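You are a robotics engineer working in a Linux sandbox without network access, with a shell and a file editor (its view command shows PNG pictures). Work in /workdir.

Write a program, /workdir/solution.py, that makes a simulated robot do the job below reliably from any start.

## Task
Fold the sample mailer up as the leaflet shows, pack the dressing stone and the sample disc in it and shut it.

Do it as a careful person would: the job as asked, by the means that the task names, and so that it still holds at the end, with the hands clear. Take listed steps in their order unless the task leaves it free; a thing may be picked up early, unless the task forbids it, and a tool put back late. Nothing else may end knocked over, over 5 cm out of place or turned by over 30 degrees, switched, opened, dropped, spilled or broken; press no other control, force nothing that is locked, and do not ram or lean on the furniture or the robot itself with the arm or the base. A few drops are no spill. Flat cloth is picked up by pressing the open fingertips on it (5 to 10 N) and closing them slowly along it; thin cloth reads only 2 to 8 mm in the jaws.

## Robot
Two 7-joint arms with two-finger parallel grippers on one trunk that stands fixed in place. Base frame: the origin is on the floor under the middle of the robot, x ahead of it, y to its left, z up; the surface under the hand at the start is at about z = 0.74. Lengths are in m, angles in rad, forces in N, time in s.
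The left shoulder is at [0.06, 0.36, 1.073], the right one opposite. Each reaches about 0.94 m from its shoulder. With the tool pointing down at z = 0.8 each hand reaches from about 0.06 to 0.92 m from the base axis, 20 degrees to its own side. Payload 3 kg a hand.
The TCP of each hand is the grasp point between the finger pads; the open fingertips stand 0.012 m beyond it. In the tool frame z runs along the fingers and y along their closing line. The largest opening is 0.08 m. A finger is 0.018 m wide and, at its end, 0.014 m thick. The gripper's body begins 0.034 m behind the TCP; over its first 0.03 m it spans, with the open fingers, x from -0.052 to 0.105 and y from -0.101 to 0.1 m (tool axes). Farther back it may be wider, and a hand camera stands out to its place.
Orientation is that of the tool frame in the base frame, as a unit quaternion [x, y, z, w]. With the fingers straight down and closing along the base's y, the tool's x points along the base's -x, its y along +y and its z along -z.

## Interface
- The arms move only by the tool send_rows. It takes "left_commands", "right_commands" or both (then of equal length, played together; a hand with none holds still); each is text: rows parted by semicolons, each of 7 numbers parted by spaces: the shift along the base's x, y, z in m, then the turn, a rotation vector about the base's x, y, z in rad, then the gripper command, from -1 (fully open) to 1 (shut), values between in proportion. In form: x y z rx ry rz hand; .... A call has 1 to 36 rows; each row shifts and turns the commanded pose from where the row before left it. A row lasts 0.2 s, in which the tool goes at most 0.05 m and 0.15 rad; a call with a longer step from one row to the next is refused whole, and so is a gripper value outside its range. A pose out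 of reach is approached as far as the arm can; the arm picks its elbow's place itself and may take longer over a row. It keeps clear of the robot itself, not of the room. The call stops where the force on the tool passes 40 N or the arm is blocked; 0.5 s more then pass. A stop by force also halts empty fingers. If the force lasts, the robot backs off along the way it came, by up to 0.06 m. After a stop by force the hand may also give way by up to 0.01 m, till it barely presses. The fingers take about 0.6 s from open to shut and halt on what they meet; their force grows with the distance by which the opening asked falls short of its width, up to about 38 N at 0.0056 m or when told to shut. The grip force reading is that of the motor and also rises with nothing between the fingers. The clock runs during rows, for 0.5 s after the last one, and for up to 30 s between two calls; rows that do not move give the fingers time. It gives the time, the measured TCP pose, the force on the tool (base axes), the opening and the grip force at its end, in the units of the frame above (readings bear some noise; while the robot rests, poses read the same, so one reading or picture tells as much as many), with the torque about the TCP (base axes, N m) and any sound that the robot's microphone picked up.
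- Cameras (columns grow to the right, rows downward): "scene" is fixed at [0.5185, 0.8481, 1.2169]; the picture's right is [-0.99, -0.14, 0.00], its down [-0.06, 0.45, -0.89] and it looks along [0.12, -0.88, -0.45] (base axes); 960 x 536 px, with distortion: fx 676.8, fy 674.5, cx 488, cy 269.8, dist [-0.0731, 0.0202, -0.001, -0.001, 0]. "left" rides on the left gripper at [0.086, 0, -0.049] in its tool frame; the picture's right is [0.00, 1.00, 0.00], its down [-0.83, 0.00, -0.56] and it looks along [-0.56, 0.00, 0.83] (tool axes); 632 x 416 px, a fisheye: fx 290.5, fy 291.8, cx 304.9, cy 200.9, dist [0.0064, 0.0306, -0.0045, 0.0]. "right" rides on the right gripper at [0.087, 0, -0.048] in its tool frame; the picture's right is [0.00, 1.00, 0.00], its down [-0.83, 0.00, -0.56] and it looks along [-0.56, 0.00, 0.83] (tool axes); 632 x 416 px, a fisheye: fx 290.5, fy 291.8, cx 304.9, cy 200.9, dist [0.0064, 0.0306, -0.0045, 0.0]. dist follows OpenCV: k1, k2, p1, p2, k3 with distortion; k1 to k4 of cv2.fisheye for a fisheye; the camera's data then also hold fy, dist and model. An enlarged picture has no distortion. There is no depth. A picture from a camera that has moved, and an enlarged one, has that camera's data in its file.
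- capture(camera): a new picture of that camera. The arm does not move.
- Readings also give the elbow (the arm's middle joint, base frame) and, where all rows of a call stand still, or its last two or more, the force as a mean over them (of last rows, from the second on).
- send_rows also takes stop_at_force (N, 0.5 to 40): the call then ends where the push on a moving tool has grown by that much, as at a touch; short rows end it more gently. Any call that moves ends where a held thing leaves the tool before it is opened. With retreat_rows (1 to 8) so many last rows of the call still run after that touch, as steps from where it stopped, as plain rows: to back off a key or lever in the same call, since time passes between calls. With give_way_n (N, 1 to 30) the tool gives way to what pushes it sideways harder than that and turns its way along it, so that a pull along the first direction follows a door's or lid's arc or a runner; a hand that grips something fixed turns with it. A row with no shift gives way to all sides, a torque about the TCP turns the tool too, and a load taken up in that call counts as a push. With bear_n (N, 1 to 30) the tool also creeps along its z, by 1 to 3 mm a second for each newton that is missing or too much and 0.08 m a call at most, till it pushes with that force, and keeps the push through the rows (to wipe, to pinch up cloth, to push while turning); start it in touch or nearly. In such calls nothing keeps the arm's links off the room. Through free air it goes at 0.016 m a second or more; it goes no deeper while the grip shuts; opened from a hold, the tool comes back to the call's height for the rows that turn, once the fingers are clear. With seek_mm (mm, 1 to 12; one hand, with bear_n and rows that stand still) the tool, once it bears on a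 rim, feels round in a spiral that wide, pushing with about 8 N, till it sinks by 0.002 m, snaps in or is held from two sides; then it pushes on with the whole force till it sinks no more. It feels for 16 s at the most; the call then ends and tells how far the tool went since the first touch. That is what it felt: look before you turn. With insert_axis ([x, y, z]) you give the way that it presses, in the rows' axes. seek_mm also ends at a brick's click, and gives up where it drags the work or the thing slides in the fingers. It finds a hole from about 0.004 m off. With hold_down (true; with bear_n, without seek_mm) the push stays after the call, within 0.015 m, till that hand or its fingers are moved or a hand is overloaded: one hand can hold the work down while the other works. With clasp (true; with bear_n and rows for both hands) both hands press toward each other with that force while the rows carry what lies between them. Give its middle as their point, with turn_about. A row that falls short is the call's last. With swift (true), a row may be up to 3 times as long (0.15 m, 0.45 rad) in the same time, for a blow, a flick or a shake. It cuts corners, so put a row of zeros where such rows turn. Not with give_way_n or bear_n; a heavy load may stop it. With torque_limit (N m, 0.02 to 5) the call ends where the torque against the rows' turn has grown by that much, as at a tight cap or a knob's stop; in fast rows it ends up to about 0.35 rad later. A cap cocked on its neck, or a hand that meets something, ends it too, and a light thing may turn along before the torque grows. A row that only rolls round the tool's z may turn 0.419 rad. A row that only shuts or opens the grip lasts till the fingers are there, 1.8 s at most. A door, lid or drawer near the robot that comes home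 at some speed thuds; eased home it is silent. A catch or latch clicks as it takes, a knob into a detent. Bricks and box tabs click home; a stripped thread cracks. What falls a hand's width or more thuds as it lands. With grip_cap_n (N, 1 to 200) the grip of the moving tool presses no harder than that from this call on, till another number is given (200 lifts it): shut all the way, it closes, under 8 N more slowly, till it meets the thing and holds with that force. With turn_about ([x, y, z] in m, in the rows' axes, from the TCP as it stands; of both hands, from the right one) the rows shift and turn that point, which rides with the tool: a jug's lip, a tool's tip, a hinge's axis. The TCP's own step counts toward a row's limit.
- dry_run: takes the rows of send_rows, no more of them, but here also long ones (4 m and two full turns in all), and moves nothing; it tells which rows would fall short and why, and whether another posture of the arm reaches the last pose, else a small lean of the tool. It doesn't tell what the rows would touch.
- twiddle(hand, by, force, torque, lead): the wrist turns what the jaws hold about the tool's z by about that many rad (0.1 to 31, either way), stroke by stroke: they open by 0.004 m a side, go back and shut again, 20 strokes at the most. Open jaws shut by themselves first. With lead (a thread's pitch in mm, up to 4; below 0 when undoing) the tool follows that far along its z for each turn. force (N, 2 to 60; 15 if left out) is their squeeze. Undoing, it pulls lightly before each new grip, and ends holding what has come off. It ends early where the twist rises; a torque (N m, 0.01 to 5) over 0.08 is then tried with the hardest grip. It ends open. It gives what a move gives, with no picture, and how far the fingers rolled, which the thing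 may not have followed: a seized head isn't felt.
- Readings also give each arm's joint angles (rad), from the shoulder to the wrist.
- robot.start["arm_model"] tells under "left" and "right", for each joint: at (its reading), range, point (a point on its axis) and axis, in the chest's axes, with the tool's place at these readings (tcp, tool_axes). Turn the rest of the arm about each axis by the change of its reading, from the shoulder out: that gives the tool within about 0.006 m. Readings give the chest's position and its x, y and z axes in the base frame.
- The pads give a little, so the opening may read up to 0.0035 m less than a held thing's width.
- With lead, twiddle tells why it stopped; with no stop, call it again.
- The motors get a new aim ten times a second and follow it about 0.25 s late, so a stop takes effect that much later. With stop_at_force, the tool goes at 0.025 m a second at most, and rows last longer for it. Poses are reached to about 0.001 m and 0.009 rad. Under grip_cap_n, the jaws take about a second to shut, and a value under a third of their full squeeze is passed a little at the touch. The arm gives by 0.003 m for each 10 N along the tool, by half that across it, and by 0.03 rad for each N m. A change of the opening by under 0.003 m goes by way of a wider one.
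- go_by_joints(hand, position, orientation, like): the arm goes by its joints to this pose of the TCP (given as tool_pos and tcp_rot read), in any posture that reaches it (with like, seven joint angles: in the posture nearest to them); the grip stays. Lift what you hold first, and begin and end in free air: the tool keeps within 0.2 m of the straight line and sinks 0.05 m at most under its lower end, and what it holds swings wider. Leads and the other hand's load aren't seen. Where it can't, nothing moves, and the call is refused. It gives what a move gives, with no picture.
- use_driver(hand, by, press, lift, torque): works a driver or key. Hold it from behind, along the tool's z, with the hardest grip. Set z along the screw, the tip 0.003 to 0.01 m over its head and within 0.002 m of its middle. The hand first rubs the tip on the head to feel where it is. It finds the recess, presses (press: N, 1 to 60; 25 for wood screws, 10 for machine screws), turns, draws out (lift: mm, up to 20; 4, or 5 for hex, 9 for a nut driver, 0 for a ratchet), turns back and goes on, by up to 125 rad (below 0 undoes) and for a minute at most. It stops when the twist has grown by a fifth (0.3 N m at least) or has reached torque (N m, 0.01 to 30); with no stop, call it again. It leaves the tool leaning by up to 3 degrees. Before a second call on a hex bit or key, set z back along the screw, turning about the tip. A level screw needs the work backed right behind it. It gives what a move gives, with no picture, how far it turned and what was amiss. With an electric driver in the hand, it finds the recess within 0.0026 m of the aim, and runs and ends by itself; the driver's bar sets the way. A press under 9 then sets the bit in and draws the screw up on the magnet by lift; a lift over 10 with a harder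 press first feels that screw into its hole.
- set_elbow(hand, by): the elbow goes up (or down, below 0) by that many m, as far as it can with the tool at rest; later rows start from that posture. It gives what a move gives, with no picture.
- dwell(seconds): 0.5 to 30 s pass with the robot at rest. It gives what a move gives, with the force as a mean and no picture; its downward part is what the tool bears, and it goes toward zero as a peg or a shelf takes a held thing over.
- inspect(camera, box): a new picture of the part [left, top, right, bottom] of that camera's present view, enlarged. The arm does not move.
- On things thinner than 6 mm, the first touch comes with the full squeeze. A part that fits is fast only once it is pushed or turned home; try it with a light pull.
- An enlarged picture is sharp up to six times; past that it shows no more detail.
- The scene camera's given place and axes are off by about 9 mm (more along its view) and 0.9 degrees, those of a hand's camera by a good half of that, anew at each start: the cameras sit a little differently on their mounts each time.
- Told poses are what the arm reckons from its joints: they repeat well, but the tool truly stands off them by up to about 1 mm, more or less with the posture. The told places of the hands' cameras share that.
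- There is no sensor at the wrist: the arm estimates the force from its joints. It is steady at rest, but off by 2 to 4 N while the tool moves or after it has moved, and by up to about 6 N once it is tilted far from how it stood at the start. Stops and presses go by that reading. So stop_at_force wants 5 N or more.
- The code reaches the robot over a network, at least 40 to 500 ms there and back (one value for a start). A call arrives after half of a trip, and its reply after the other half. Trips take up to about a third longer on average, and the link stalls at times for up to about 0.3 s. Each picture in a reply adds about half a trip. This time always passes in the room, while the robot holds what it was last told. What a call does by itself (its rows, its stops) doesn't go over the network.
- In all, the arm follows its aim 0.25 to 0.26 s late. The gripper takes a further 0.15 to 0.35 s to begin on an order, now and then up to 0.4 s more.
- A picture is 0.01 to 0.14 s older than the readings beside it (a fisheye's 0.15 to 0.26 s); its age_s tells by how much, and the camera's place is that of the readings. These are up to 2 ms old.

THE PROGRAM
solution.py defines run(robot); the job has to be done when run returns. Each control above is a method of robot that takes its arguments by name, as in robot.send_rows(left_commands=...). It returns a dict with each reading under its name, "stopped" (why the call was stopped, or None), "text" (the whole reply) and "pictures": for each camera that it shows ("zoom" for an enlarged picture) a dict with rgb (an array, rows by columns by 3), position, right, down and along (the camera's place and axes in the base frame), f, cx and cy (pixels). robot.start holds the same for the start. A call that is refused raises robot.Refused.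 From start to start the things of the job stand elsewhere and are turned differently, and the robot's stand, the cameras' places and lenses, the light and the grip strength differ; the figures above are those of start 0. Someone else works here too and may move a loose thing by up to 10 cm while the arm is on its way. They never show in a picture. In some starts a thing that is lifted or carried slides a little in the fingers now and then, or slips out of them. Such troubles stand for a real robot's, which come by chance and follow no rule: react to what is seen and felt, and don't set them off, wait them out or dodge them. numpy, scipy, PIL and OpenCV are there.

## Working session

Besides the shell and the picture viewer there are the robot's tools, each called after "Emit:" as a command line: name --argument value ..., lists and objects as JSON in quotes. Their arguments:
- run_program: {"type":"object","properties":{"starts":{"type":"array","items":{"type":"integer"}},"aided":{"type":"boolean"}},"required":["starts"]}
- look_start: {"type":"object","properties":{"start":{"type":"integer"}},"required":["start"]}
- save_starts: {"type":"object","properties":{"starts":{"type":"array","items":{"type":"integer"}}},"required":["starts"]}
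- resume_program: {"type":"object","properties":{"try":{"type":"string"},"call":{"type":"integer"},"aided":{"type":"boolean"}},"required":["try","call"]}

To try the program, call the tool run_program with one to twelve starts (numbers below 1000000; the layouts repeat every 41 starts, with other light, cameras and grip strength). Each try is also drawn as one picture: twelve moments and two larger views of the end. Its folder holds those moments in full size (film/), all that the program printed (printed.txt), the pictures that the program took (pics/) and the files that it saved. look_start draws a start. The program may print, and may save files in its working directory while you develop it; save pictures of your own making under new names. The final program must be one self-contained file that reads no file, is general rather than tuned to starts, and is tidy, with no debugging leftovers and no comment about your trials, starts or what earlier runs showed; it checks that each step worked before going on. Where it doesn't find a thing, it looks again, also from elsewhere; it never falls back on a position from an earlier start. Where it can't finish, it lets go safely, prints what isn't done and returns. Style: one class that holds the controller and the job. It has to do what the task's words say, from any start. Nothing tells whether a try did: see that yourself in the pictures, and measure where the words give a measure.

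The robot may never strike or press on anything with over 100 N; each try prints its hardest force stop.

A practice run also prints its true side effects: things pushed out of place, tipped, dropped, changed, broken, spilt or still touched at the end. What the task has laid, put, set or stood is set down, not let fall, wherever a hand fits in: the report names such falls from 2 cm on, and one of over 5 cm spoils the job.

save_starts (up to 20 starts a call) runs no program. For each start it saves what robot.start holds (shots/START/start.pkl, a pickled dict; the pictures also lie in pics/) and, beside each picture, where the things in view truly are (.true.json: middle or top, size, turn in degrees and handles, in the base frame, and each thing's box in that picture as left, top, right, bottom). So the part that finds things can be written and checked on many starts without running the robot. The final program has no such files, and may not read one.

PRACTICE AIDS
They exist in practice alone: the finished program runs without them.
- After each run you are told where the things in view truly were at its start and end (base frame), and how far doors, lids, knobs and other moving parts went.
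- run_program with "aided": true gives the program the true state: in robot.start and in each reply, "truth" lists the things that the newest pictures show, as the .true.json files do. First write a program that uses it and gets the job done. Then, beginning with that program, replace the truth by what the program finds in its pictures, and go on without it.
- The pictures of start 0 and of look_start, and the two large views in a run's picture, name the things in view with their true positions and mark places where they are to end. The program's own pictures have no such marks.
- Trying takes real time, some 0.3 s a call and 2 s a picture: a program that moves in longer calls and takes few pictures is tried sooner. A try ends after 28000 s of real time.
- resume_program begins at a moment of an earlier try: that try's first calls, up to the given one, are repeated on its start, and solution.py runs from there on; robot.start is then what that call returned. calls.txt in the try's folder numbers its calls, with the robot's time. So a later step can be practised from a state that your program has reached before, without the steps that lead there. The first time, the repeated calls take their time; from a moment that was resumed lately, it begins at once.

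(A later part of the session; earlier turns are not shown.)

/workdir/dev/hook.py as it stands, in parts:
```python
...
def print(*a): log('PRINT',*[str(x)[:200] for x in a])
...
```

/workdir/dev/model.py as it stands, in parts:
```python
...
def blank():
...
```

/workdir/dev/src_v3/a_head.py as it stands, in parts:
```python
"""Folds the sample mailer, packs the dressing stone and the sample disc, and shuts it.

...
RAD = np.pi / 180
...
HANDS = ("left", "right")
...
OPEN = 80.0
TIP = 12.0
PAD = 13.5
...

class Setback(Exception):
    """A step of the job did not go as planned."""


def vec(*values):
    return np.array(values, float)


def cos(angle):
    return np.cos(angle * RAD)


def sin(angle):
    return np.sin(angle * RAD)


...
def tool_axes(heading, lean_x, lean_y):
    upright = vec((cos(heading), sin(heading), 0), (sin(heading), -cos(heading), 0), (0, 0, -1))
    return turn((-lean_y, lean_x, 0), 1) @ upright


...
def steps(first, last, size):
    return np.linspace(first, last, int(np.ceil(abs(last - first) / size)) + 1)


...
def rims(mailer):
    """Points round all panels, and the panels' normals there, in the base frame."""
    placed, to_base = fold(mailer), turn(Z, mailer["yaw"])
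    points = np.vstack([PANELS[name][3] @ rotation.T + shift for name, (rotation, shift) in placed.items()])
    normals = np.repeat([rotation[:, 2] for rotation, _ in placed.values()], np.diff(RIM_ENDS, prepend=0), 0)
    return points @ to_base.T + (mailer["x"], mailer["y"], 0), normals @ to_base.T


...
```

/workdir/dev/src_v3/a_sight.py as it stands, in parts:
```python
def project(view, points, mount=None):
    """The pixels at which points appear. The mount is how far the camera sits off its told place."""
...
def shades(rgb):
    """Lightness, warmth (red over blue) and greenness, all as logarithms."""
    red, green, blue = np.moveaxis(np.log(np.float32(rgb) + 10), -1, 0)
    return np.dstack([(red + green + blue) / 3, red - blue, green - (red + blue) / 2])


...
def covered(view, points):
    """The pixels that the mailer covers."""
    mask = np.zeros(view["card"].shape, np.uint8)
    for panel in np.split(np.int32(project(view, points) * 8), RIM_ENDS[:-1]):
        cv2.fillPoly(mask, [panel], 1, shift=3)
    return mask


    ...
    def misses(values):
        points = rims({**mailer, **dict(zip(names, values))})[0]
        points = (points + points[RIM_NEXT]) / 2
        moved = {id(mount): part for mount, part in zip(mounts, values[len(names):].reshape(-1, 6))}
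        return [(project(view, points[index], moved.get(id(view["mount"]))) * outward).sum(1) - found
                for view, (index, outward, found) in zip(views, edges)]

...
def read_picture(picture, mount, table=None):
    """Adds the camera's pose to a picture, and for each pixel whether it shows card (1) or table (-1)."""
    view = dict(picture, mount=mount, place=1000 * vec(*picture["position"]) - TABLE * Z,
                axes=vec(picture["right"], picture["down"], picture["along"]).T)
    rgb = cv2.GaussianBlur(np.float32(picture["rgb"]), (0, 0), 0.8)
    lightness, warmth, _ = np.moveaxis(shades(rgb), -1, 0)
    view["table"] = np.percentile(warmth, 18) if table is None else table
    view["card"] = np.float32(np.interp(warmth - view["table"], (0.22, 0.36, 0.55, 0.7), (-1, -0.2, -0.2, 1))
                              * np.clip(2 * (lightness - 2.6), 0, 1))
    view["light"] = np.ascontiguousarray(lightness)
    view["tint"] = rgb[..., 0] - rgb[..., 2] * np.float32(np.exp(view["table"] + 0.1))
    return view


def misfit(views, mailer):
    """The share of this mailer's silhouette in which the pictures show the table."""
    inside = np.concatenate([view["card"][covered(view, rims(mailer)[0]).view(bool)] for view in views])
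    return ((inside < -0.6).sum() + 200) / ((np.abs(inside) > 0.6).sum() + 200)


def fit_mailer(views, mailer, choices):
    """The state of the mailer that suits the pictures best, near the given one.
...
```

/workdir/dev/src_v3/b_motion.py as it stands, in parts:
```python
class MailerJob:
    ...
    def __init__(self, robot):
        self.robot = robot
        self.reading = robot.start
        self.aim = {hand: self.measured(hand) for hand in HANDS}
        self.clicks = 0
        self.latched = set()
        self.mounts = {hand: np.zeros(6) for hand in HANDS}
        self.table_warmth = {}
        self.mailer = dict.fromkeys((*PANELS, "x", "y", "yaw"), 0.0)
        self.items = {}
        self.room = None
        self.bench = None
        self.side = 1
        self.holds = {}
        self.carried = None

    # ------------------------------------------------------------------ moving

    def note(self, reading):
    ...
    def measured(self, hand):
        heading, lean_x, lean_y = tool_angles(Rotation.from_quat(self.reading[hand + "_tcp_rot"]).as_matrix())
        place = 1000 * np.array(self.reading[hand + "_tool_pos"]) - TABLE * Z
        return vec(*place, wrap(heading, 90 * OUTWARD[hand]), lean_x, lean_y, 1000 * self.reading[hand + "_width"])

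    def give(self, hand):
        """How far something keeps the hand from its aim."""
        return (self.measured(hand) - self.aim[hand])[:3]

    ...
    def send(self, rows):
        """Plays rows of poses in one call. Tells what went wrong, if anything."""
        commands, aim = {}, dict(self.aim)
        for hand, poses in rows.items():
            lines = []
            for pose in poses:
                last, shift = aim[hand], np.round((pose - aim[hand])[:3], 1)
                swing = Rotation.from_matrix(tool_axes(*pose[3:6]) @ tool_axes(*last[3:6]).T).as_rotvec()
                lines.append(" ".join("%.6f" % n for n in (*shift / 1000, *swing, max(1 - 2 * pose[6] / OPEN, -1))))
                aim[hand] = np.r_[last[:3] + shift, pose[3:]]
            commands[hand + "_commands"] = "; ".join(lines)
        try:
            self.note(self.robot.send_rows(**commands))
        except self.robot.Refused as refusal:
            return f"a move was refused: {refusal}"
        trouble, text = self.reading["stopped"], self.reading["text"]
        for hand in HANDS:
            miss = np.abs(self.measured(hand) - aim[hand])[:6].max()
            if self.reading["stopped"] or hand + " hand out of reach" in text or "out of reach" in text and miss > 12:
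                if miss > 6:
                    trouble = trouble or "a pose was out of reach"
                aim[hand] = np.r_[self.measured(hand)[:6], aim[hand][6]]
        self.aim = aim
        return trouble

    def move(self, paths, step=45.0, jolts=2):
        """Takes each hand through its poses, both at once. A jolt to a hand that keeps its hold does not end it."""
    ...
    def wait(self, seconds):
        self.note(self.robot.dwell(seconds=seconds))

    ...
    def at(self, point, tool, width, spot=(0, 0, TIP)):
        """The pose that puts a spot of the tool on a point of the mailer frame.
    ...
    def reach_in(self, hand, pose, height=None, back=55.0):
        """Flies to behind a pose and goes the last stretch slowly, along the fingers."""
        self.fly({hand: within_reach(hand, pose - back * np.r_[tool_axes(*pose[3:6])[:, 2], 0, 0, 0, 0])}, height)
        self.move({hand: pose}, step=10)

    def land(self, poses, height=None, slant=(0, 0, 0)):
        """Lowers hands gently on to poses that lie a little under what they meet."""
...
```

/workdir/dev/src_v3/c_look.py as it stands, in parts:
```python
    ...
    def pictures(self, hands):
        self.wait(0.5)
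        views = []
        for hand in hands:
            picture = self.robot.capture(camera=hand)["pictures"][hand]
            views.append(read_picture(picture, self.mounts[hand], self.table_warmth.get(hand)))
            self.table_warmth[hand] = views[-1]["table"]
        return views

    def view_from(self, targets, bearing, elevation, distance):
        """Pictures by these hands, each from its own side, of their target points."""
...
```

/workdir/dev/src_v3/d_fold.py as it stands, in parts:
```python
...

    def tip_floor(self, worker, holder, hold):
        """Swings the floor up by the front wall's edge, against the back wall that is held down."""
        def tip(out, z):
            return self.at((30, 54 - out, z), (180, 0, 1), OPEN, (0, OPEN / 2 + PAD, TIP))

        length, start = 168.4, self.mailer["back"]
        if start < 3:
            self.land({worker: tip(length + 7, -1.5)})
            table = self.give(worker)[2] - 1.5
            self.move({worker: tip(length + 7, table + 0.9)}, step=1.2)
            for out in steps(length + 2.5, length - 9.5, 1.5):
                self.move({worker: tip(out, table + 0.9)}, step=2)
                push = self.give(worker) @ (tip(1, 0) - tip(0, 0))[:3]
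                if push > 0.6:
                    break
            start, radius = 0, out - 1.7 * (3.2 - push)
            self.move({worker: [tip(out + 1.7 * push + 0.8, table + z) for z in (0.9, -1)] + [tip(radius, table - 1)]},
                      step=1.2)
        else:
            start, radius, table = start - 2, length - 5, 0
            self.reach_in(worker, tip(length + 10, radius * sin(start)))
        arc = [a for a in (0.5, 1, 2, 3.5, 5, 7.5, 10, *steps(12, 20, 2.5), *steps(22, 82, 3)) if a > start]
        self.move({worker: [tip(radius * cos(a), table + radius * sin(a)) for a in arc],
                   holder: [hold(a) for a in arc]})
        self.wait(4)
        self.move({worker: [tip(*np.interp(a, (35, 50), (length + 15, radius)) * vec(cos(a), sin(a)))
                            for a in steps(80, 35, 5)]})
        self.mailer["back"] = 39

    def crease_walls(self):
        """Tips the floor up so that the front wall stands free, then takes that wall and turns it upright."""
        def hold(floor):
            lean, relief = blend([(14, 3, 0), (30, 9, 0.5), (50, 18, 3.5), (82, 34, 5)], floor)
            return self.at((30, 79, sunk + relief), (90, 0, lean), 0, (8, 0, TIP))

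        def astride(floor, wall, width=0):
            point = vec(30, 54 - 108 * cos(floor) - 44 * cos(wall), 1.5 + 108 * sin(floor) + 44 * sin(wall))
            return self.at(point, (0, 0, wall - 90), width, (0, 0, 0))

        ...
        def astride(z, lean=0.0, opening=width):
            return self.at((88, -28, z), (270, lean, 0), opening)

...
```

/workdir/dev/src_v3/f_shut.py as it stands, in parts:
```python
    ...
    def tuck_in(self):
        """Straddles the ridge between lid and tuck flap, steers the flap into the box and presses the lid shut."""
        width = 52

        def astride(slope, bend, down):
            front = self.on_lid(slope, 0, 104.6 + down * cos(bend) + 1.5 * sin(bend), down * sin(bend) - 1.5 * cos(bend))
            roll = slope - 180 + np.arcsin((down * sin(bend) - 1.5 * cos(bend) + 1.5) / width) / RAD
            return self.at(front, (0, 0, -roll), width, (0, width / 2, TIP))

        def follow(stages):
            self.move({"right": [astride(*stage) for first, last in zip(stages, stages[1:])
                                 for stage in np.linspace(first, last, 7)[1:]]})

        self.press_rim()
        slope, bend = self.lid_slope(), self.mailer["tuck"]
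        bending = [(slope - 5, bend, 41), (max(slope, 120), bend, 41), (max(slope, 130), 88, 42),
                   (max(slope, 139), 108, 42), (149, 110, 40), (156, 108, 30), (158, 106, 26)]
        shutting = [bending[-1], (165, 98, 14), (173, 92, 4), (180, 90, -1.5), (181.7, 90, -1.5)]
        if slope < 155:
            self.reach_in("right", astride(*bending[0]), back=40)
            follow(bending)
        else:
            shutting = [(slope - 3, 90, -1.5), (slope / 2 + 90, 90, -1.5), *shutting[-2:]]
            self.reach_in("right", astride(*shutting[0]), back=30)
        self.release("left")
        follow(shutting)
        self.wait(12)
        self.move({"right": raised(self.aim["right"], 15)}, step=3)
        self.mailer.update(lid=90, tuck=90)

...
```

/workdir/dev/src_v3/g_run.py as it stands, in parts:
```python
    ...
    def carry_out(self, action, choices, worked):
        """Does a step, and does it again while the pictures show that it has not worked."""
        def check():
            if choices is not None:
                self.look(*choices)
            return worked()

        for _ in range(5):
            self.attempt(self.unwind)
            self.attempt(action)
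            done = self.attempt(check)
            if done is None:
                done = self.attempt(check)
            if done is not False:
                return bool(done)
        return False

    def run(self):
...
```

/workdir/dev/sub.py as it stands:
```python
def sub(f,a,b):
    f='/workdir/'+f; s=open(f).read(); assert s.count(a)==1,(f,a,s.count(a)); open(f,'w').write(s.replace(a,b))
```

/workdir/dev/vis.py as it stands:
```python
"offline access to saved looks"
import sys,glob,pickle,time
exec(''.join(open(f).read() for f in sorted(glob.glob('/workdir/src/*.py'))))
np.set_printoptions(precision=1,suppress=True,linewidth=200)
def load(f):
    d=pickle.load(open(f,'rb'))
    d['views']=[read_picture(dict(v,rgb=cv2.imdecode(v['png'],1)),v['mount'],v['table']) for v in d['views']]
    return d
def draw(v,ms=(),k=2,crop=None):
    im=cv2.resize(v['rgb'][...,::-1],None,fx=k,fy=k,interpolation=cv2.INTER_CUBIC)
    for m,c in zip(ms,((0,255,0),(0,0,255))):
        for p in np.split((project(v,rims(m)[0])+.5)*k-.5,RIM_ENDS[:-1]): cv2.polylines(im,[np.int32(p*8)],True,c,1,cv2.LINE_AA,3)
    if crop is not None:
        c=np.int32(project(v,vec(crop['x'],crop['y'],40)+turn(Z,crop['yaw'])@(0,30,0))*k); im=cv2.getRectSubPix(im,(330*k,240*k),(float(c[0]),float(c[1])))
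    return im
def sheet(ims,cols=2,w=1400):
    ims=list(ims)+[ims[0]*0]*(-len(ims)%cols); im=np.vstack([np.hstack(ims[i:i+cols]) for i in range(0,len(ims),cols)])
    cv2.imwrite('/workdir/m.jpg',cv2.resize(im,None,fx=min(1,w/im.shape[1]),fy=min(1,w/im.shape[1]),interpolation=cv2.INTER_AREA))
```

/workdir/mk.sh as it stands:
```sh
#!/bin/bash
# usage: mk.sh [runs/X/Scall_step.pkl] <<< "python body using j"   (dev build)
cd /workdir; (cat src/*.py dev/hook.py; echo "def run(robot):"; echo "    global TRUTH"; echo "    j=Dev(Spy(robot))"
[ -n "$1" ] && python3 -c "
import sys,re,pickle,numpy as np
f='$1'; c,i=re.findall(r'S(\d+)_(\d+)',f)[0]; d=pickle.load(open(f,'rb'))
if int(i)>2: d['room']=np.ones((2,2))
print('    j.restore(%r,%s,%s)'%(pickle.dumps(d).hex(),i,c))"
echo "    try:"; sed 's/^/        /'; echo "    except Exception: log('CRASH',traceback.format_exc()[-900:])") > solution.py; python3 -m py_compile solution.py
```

```bash
cd /workdir && cat dev/sub.py && cat > /tmp/p.py <<'E'
exec(open('dev/sub.py').read())
sub('src/b_motion.py','''        commands, aim = {}, dict(self.aim)
        for hand, poses in rows.items():
            lines = []
            for pose in poses:
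                last, shift = aim[hand], np.round((pose - aim[hand])[:3], 1)
                swing = Rotation.from_matrix(tool_axes(*pose[3:6]) @ tool_axes(*last[3:6]).T).as_rotvec()
                lines.append(" ".join("%.6f" % n for n in (*shift / 1000, *swing, max(1 - 2 * pose[6] / OPEN, -1))))
                aim[hand] = np.r_[last[:3] + shift, pose[3:]]
''','''        commands, aims = {}, {hand: [self.aim[hand]] for hand in HANDS}
        for hand, poses in rows.items():
            lines = []
            for pose in poses:
                last = aims[hand][-1]
                shift = np.round((pose - last)[:3], 1)
                swing = Rotation.from_matrix(tool_axes(*pose[3:6]) @ tool_axes(*last[3:6]).T).as_rotvec()
                lines.append(" ".join("%.6f" % n for n in (*shift / 1000, *swing, max(1 - 2 * pose[6] / OPEN, -1))))
                aims[hand].append(np.r_[last[:3] + shift, pose[3:]])
''')
sub('src/b_motion.py','''            miss = np.abs(self.measured(hand) - aim[hand])[:6].max()
            if self.reading["stopped"] or hand + " hand out of reach" in text or "out of reach" in text and miss > 12:
                if miss > 6:
                    trouble = trouble or "a pose was out of reach"
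                aim[hand] = np.r_[self.measured(hand)[:6], aim[hand][6]]
        self.aim = aim
        return trouble
''','''            misses = np.abs(self.measured(hand) - aims[hand])[:, :6].sum(1)
            self.aim[hand] = aims[hand][-1]
            if self.reading["stopped"] or hand + " hand out of reach" in text:
                self.aim[hand] = np.r_[self.measured(hand)[:6], self.aim[hand][6]]
            elif "out of reach" in text:
                self.aim[hand] = np.r_[aims[hand][misses.argmin()][:6], self.aim[hand][6]]
            if np.abs(self.aim[hand] - aims[hand][-1]).max() > 6:
                trouble = trouble or "a pose was out of reach"
        return trouble
''')
sub('src/b_motion.py','''        self.carried = None

    # ---''','''        self.carried = None
        self.retries = 0

    # ---''')
sub('src/g_run.py','for _ in range(5):','for self.retries in range(5):')
# tip_floor
s=open('src/d_fold.py').read(); a=s.index('    def tip_floor'); b=s.index('    def crease_walls')
s=s[:a]+'''    def catch_edge(self, hand, tip, length):
        """Presses a fingertip against the edge of the flat blank. Tells how far out and how high it then aims."""
        def push():
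            return self.give(hand) @ (tip(1, 0) - tip(0, 0))[:3]

        self.land({hand: tip(length + 7, -1.5)})
        table, wanted = self.give(hand)[2] - 1.5, min(4.1 + 0.6 * self.retries, 5.5)
        self.move({hand: tip(length + 7, table + 0.9)}, step=1.2)
        for out in steps(length + 2.5, length - 9.5, 1.5):
            self.move({hand: tip(out, table + 0.9)}, step=2)
            if push() > 0.6:
                break
        out += 1.7 * push()
        radius = out - 1.35 * wanted
        self.move({hand: [tip(out + 0.8, table + 0.9), tip(out + 0.8, table - 1), tip(radius, table - 1)]}, step=1.2)
        if push() < wanted - 0.35:
            radius -= 1.5 * (wanted - push())
            self.move({hand: tip(radius, table - 1)}, step=1.2)
        return radius, table

    def tip_floor(self, worker, holder, hold):
        """Swings the floor up by the front wall's edge, against the back wall that is held down."""
        def tip(out, z):
            lean = np.interp(np.arctan2(z, out) / RAD, (14, 45, 82), (1, -22, -28))
            return self.at((30, 54 - out, z), (180, 0, lean), OPEN, (0, OPEN / 2 + PAD, TIP))

        length, start = 168.4, self.mailer["back"] + 0.36 * self.mailer["front"] - 4
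        if start < 1:
            start, (radius, table) = 0, self.catch_edge(worker, tip, length)
        else:
            radius, table = length - 6, 0
            self.reach_in(worker, tip(length + 10, radius * sin(start)))
        arc = [a for a in (0.5, 1, 2, 3.5, 5, 7.5, 10, *steps(12, 20, 2.5), *steps(22, 82, 3)) if a > start]
        self.move({worker: [tip(radius * cos(a), table + radius * sin(a)) for a in (start, *arc)],
                   holder: [hold(a) for a in (start, *arc)]}, step=10)
        self.wait(4)
        self.move({worker: [tip(*np.interp(a, (35, 50), (length + 15, radius)) * vec(cos(a), sin(a)))
                            for a in steps(80, 35, 5)]})
        self.mailer["back"] = 39

'''+s[b:]
open('src/d_fold.py','w').write(s)
# tuck
sub('src/f_shut.py','''        bending = [(slope - 5, bend, 41), (max(slope, 120), bend, 41), (max(slope, 130), 88, 42),
                   (max(slope, 139), 108, 42), (149, 110, 40), (156, 108, 30), (158, 106, 26)]
        shutting = [bending[-1], (165, 98, 14), (173, 92, 4), (180, 90, -1.5), (181.7, 90, -1.5)]
        if slope < 155:
            self.reach_in("right", astride(*bending[0]), back=40)
            follow(bending)
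''','''        bending = [(slope - 5, bend, 41), (max(slope, 120), bend, 41), (max(slope, 130), 88, 42)]
        shutting = [(158, 106, 26), (165, 98, 14), (173, 92, 4), (180, 90, -1.5), (181.7, 90, -1.5)]
        if slope < 155:
            self.reach_in("right", astride(*bending[0]), back=40)
            for bend in (111.5, 115, 119):
                follow(bending + [(139, bend - 2, 42), (149, bend, 40), (156, bend - 2, 30), shutting[0]])
                if self.give("right")[2] < 5:
                    break
                bending = [shutting[0], (149, 106, 38)]
            else:
                raise Setback("the tuck flap caught on the rim")
''')
# sight
sub('src/a_sight.py','''    view["card"] = np.float32(np.interp(warmth - view["table"], (0.22, 0.36, 0.55, 0.7), (-1, -0.2, -0.2, 1))
                              * np.clip(2 * (lightness - 2.6), 0, 1))
''','''    warmth = warmth - view["table"]
    lit_card = warmth[cv2.erode(np.uint8((warmth > 0.5) & (lightness > 4.7)), np.ones((9, 9))) > 0]
    plain = min(0.7, np.percentile(lit_card, 30) - 0.08) if len(lit_card) > 500 else 0.7
    view["card"] = np.float32(np.interp(warmth, (0.22, 0.36, plain * 0.8, plain), (-1, -0.2, -0.2, 1))
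                              * np.clip(2 * (lightness - 2.6), 0, 1))
''')
sub('src/a_sight.py','''def misfit(''','''def allow_for_hand(view, pose):
    """Keeps the pixels that a hand in this pose covers from counting as table."""
    mask = np.zeros(view["card"].shape, np.uint8)
    for part in HAND_PARTS:
        corners = vec(*itertools.product(*part)) @ tool_axes(*pose[3:6]).T + pose[:3]
        cv2.fillConvexPoly(mask, cv2.convexHull(np.int32(project(view, corners))), 1)
    view["card"][(mask > 0) & (view["card"] < -0.2)] = -0.2


def misfit(''')
sub('src/a_head.py','''

class Setback''','''HAND_PARTS = (((-10, 10), (-25, 25), (-34, 6)), ((-35, 31), (-100, 100), (-100, -34)),
              ((-55, 45), (-45, 45), (-300, -100)), ((30, 110), (-20, 20), (-110, -50)))


class Setback''')
sub('src/c_look.py','''            self.table_warmth[hand] = views[-1]["table"]
''','''            self.table_warmth[hand] = views[-1]["table"]
            for holder in self.holds:
                allow_for_hand(views[-1], self.measured(holder))
''')
E
python3 /tmp/p.py; sed -n 28,40p src/a_head.py
cat > /tmp/a.py <<'E'
exec(open('dev/vis.py').read())
d=load('runs/059_start45/L07_03creasewalls.pkl'); V=d['views']
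for v in V: allow_for_hand(v,vec(566,-81,18,-89,0,-34,0))
for vs in (V[:2],V[2:]):
    m=fit_mailer(vs,d['before'],d['choices']); print(misfit(vs,m),m['floor'],m['back'])
ims=[cv2.cvtColor(np.uint8((v['card']+1)*127),cv2.COLOR_GRAY2BGR) for v in V[:2]]
for n,h in (('31','left'),('5037','right')):
    s=pickle.load(open(f'shots/{n}/start.pkl','rb')); v=read_picture(s['pictures'][h],np.zeros(6)); ims+=[v['rgb'][...,::-1],cv2.cvtColor(np.uint8((v['card']+1)*127),cv2.COLOR_GRAY2BGR)]
sheet(ims,3,1500)
E
python3 /tmp/a.py
```

```text
def sub(f,a,b):
    f='/workdir/'+f; s=open(f).read(); assert s.count(a)==1,(f,a,s.count(a)); open(f,'w').write(s.replace(a,b))
OPEN = 80.0
TIP = 12.0
PAD = 13.5
PAD_CORNERS = np.array([(x, y, z) for x, z in ((-8, 7), (8, 7), (-9, 6), (9, 6), (-9, -11), (9, -11))
                        for y in (-PAD / 2, PAD / 2)])
HAND_PARTS = (((-10, 10), (-25, 25), (-34, 6)), ((-35, 31), (-100, 100), (-100, -34)),
              ((-55, 45), (-45, 45), (-300, -100)), ((30, 110), (-20, 20), (-110, -50)))


class Setback(Exception):
    """A step of the job did not go as planned."""


0.008385216108252061 40.681721354421725 38.87041838136731
0.01630563587239892 40.261041471855854 38.513192541794304
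```

View /workdir/m.jpg

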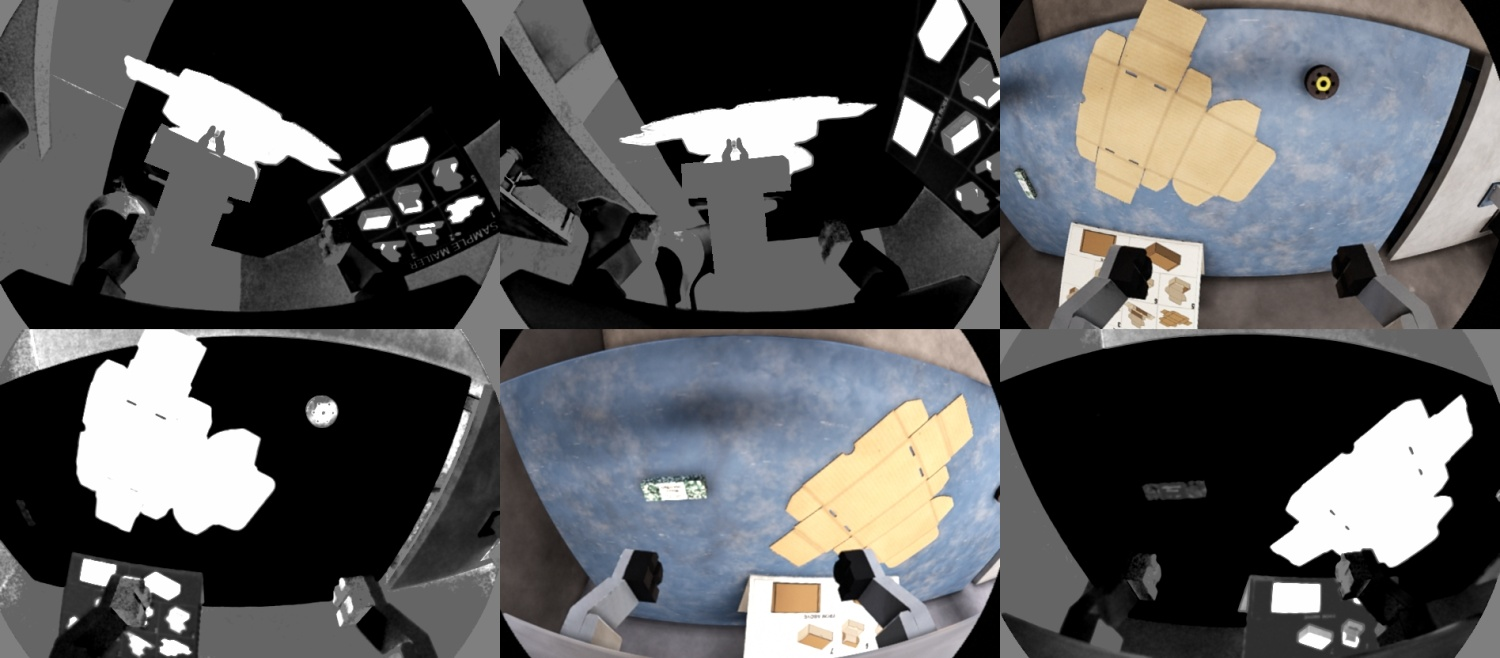

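```bash
cd /workdir && cat > /tmp/p.py <<'E'
exec(open('dev/sub.py').read())
sub('src/a_sight.py','''    lit_card = warmth[cv2.erode(np.uint8((warmth > 0.5) & (lightness > 4.7)), np.ones((9, 9))) > 0]
    plain = min(0.7, np.percentile(lit_card, 30) - 0.08) if len(lit_card) > 500 else 0.7
    view["card"] = np.float32(np.interp(warmth, (0.22, 0.36, plain * 0.8, plain), (-1, -0.2, -0.2, 1))
''','''    lit_card = warmth[cv2.erode(np.uint8((warmth > 0.48) & (lightness > 4.9)), np.ones((9, 9))) > 0]
    paleness = max(0.78 - np.percentile(lit_card, 40), 0) if len(lit_card) > 500 else 0
    warmth += paleness * np.interp(lightness, (4.7, 5), (0, 1)) * (warmth > 0.42)
    view["card"] = np.float32(np.interp(warmth, (0.22, 0.36, 0.55, 0.7), (-1, -0.2, -0.2, 1))
''')
E
python3 /tmp/p.py
cat > /tmp/a.py <<'E'
exec(open('dev/vis.py').read())
o=[]
def pale(v):
    l,w,_=np.moveaxis(shades(cv2.GaussianBlur(np.float32(v['rgb']),(0,0),.8)),-1,0); w=w-v['table']
    c=w[cv2.erode(np.uint8((w>.48)&(l>4.9)),np.ones((9,9)))>0]
    return max(.78-np.percentile(c,40),0) if len(c)>500 else 0
for f in sorted(glob.glob('runs/05[79]*/L*.pkl')):
    if not any(k in f for k in('survey','_03','_11','_18')): continue
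    for i,v in enumerate(load(f)['views']): o.append((pale(v),f[5:]+str(i),v if pale(v)>.05 else 0))
for f in glob.glob('shots/*/start.pkl'):
    s=pickle.load(open(f,'rb'))
    for h in HANDS: v=read_picture(s['pictures'][h],np.zeros(6)); o.append((pale(v),f[6:]+h,v if pale(v)>.05 else 0))
o.sort(key=lambda a:-a[0]); print(len(o),[(round(float(a[0]),2),a[1]) for a in o[:16]])
ims=[]
for a in o[:6]: ims+=[a[2]['rgb'][...,::-1],cv2.cvtColor(np.uint8((a[2]['card']+1)*127),cv2.COLOR_GRAY2BGR)]
sheet(ims,4,1500)
E
python3 /tmp/a.py
```

```text
586 [(0.29, '057_start64/L01_survey.pkl5'), (0.29, '059_start53/L18_11rollrightsideo.pkl1'), (0.29, '059_start48/L01_survey.pkl3'), (0.29, '057_start64/L01_survey.pkl3'), (0.29, '057_start64/L01_survey.pkl1'), (0.29, '057_start64/L15_11rollrightsideo.pkl1'), (0.28, '059_start42/L01_survey.pkl2'), (0.28, '059_start42/L01_survey.pkl0'), (0.28, '059_start53/L01_survey.pkl3'), (0.28, '057_start64/L01_survey.pkl0'), (0.28, '29/start.pklright'), (0.28, '059_start53/L35_18shutlid.pkl1'), (0.28, '5022/start.pklright'), (0.28, '059_start53/L07_03creasewalls.pkl1'), (0.28, '059_start42/L07_03creasewalls.pkl1'), (0.27, '5020/start.pklleft')]
```

View /workdir/m.jpg

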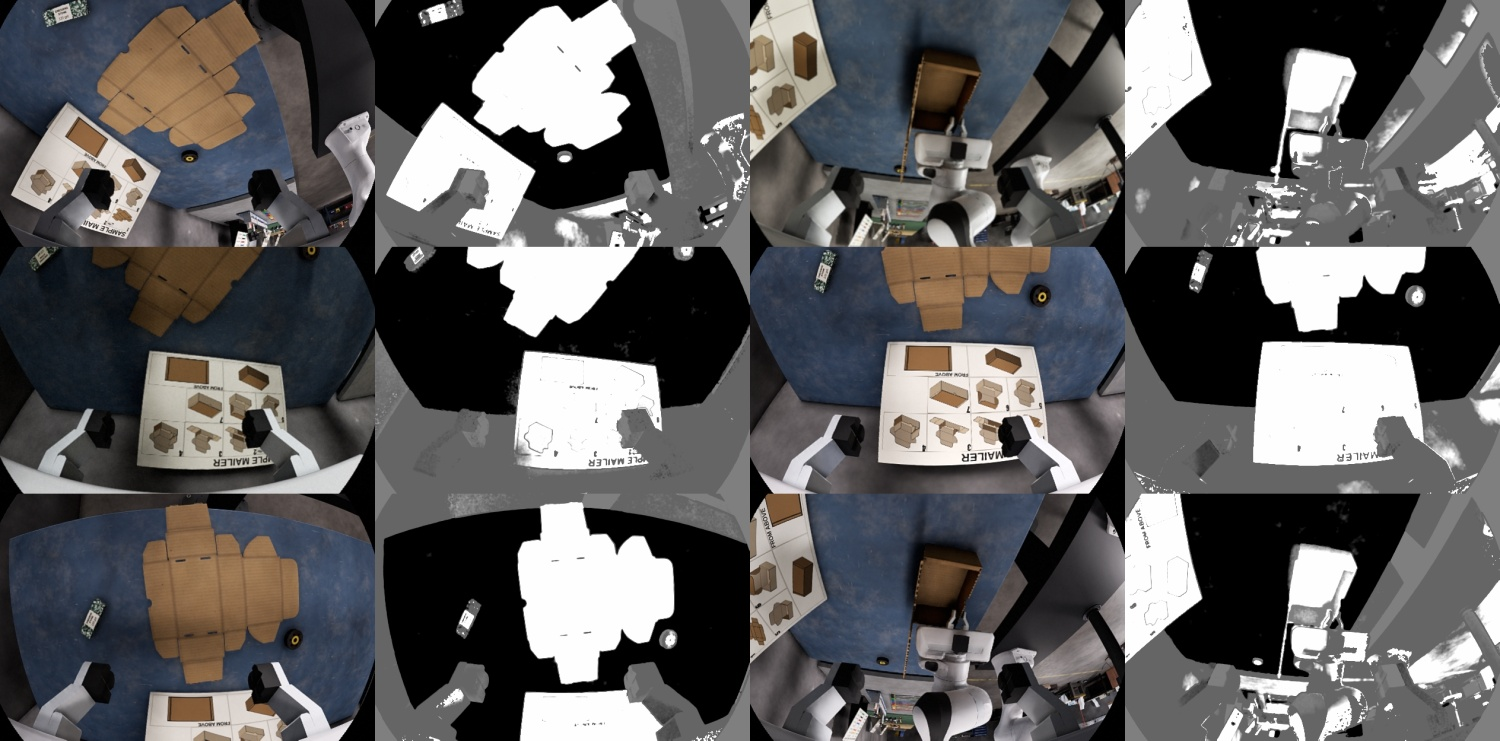

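```bash
cd /workdir && cat > /tmp/a.py <<'E'
exec(open('dev/vis.py').read())
import json
o=[]
for f in glob.glob('shots/*/start.pkl'):
    s=pickle.load(open(f,'rb'))
    for h in HANDS:
        T=json.load(open(f.replace('start.pkl',f'pics/000_{h}.true.json'))); T=T if isinstance(T,list) else T.get('things',T)
        t=[a for a in T if a['name']=='sample mailer']
        if not t: continue
        m={'x':1000*t[0]['centre'][0],'y':1000*t[0]['centre'][1],'yaw':t[0]['yaw']}
        v=read_picture(s['pictures'][h],np.zeros(6)); l,w,_=np.moveaxis(shades(cv2.GaussianBlur(np.float32(v['rgb']),(0,0),.8)),-1,0); w=w-v['table']
        k=cv2.erode(covered(v,rims(m)[0]),np.ones((21,21)))>0; k[260:]=0
        if k.sum()<1500: continue
        tl=np.median(l[abs(w)<.1]); own=np.median(w[375:405,200:420])
        o.append((np.percentile(w[k],20),tl,np.median(l[k]),own,v['table'],int(f.split('/')[1])))
o=np.array(sorted(o)); np.set_printoptions(precision=2); print(o[:14]); print(o[14::12]); print(np.corrcoef(o.T)[0])
E
python3 /tmp/a.py
```

```text
[[   0.54    4.93    5.32    0.36   -0.23   31.  ]
 [   0.59    5.06    5.3     0.37   -0.24   31.  ]
 [   0.63    4.94    5.43    0.28   -0.28 5037.  ]
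 [   0.67    4.88    5.17    0.25   -0.13   45.  ]
 [   0.68    4.75    5.22    0.32   -0.17   45.  ]
 [   0.7     4.91    5.16    0.31   -0.24   16.  ]
 [   0.7     4.66    5.12   -0.07   -0.17   32.  ]
 [   0.7     4.8     5.24    0.33   -0.32   16.  ]
 [   0.71    4.92    5.12    0.4    -0.14 5029.  ]
 [   0.71    4.77    5.29    0.34   -0.29   33.  ]
 [   0.72    4.9     5.16    0.41   -0.34    2.  ]
 [   0.74    4.66    5.15    0.37   -0.21 5035.  ]
 [   0.74    4.97    5.27    0.26   -0.35 5037.  ]
 [   0.75    4.67    5.16    0.43   -0.2  5029.  ]]
[[   0.76    4.73    5.19    0.44   -0.37    2.  ]
 [   0.81    4.66    5.06    0.35   -0.17   22.  ]
 [   0.84    4.76    5.06    0.41   -0.42 5033.  ]
 [   0.86    4.88    5.04    0.43   -0.18   23.  ]
 [   0.87    4.54    5.05    0.38   -0.24   25.  ]
 [   0.89    4.67    4.92    0.45   -0.36    0.  ]
 [   0.9     4.67    4.87    0.3    -0.13 5004.  ]
 [   0.92    4.68    5.04    0.46   -0.4     9.  ]
 [   0.94    4.35    5.05    0.46   -0.28   10.  ]
 [   0.94    4.48    4.75    0.45   -0.34   40.  ]
 [   0.95    4.42    4.8     0.5    -0.39    4.  ]
 [   0.98    4.48    4.74    0.44   -0.38   44.  ]
 [   1.      4.11    4.58    0.5    -0.41 5022.  ]
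 [   1.08    3.93    4.3     0.52   -0.39   13.  ]]
[ 1.   -0.81 -0.84  0.43 -0.44  0.1 ]
```

```bash
cd /workdir && cat > /tmp/p.py <<'E'
exec(open('dev/sub.py').read())
sub('src/a_sight.py','''    lit_card = warmth[cv2.erode(np.uint8((warmth > 0.48) & (lightness > 4.9)), np.ones((9, 9))) > 0]
    paleness = max(0.78 - np.percentile(lit_card, 40), 0) if len(lit_card) > 500 else 0
    warmth += paleness * np.interp(lightness, (4.7, 5), (0, 1)) * (warmth > 0.42)
''','''    glare = np.interp(np.average(lightness, weights=(warmth < 0.1) + 1e-6), (4.65, 4.9), (0, 0.14))
    warmth += glare * np.interp(lightness, (5, 5.25), (0, 1)) * (warmth > 0.45)
''')
E
python3 /tmp/p.py
cat > /tmp/a.py <<'E'
exec(open('dev/vis.py').read())
o=[]
def pale(v):
    l,w,_=np.moveaxis(shades(cv2.GaussianBlur(np.float32(v['rgb']),(0,0),.8)),-1,0); w=w-v['table']
    return ((v['card']>.3)&(w<.61)).sum()
for f in sorted(glob.glob('runs/05[679]*/L01*.pkl')):
    v=max(load(f)['views'],key=pale); o.append((pale(v),f[5:17],v))
for f in glob.glob('shots/*/start.pkl'):
    s=pickle.load(open(f,'rb'))
    v=max([read_picture(s['pictures'][h],np.zeros(6)) for h in HANDS],key=pale); o.append((pale(v),f[6:],v))
o.sort(key=lambda a:-a[0]); print(len(o),[(int(a[0]),a[1]) for a in o[:12]])
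ims=[]
for a in o[:6]: ims+=[a[2]['rgb'][...,::-1],cv2.cvtColor(np.uint8((a[2]['card']+1)*127),cv2.COLOR_GRAY2BGR)]
sheet(ims,4,1400)
E
python3 /tmp/a.py
```

```text
114 [(21996, '31/start.pkl'), (3376, '5037/start.pkl'), (2816, '22/start.pkl'), (1661, '23/start.pkl'), (1360, '5032/start.pkl'), (1355, '5029/start.pkl'), (1256, '057_start79/'), (955, '059_start45/'), (936, '057_start60/'), (850, '27/start.pkl'), (794, '39/start.pkl'), (766, '16/start.pkl')]
```

View /workdir/m.jpg

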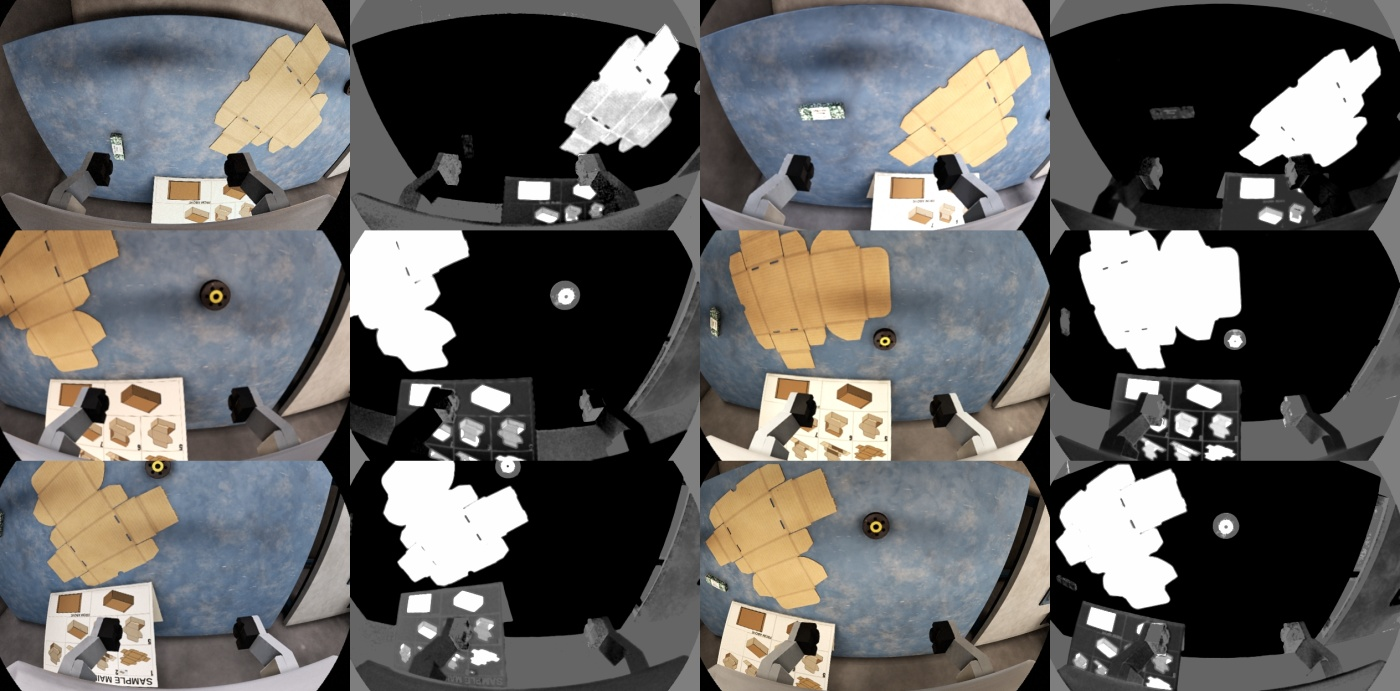

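```bash
cd /workdir && sed -i 's/(4.65, 4.9), (0, 0.14))/(4.65, 4.9), (0, 0.17))/' src/a_sight.py && ./mk.sh <<'E'
j.limit=3; j.last=3; j.run()
E
```

```text
(no output)
```

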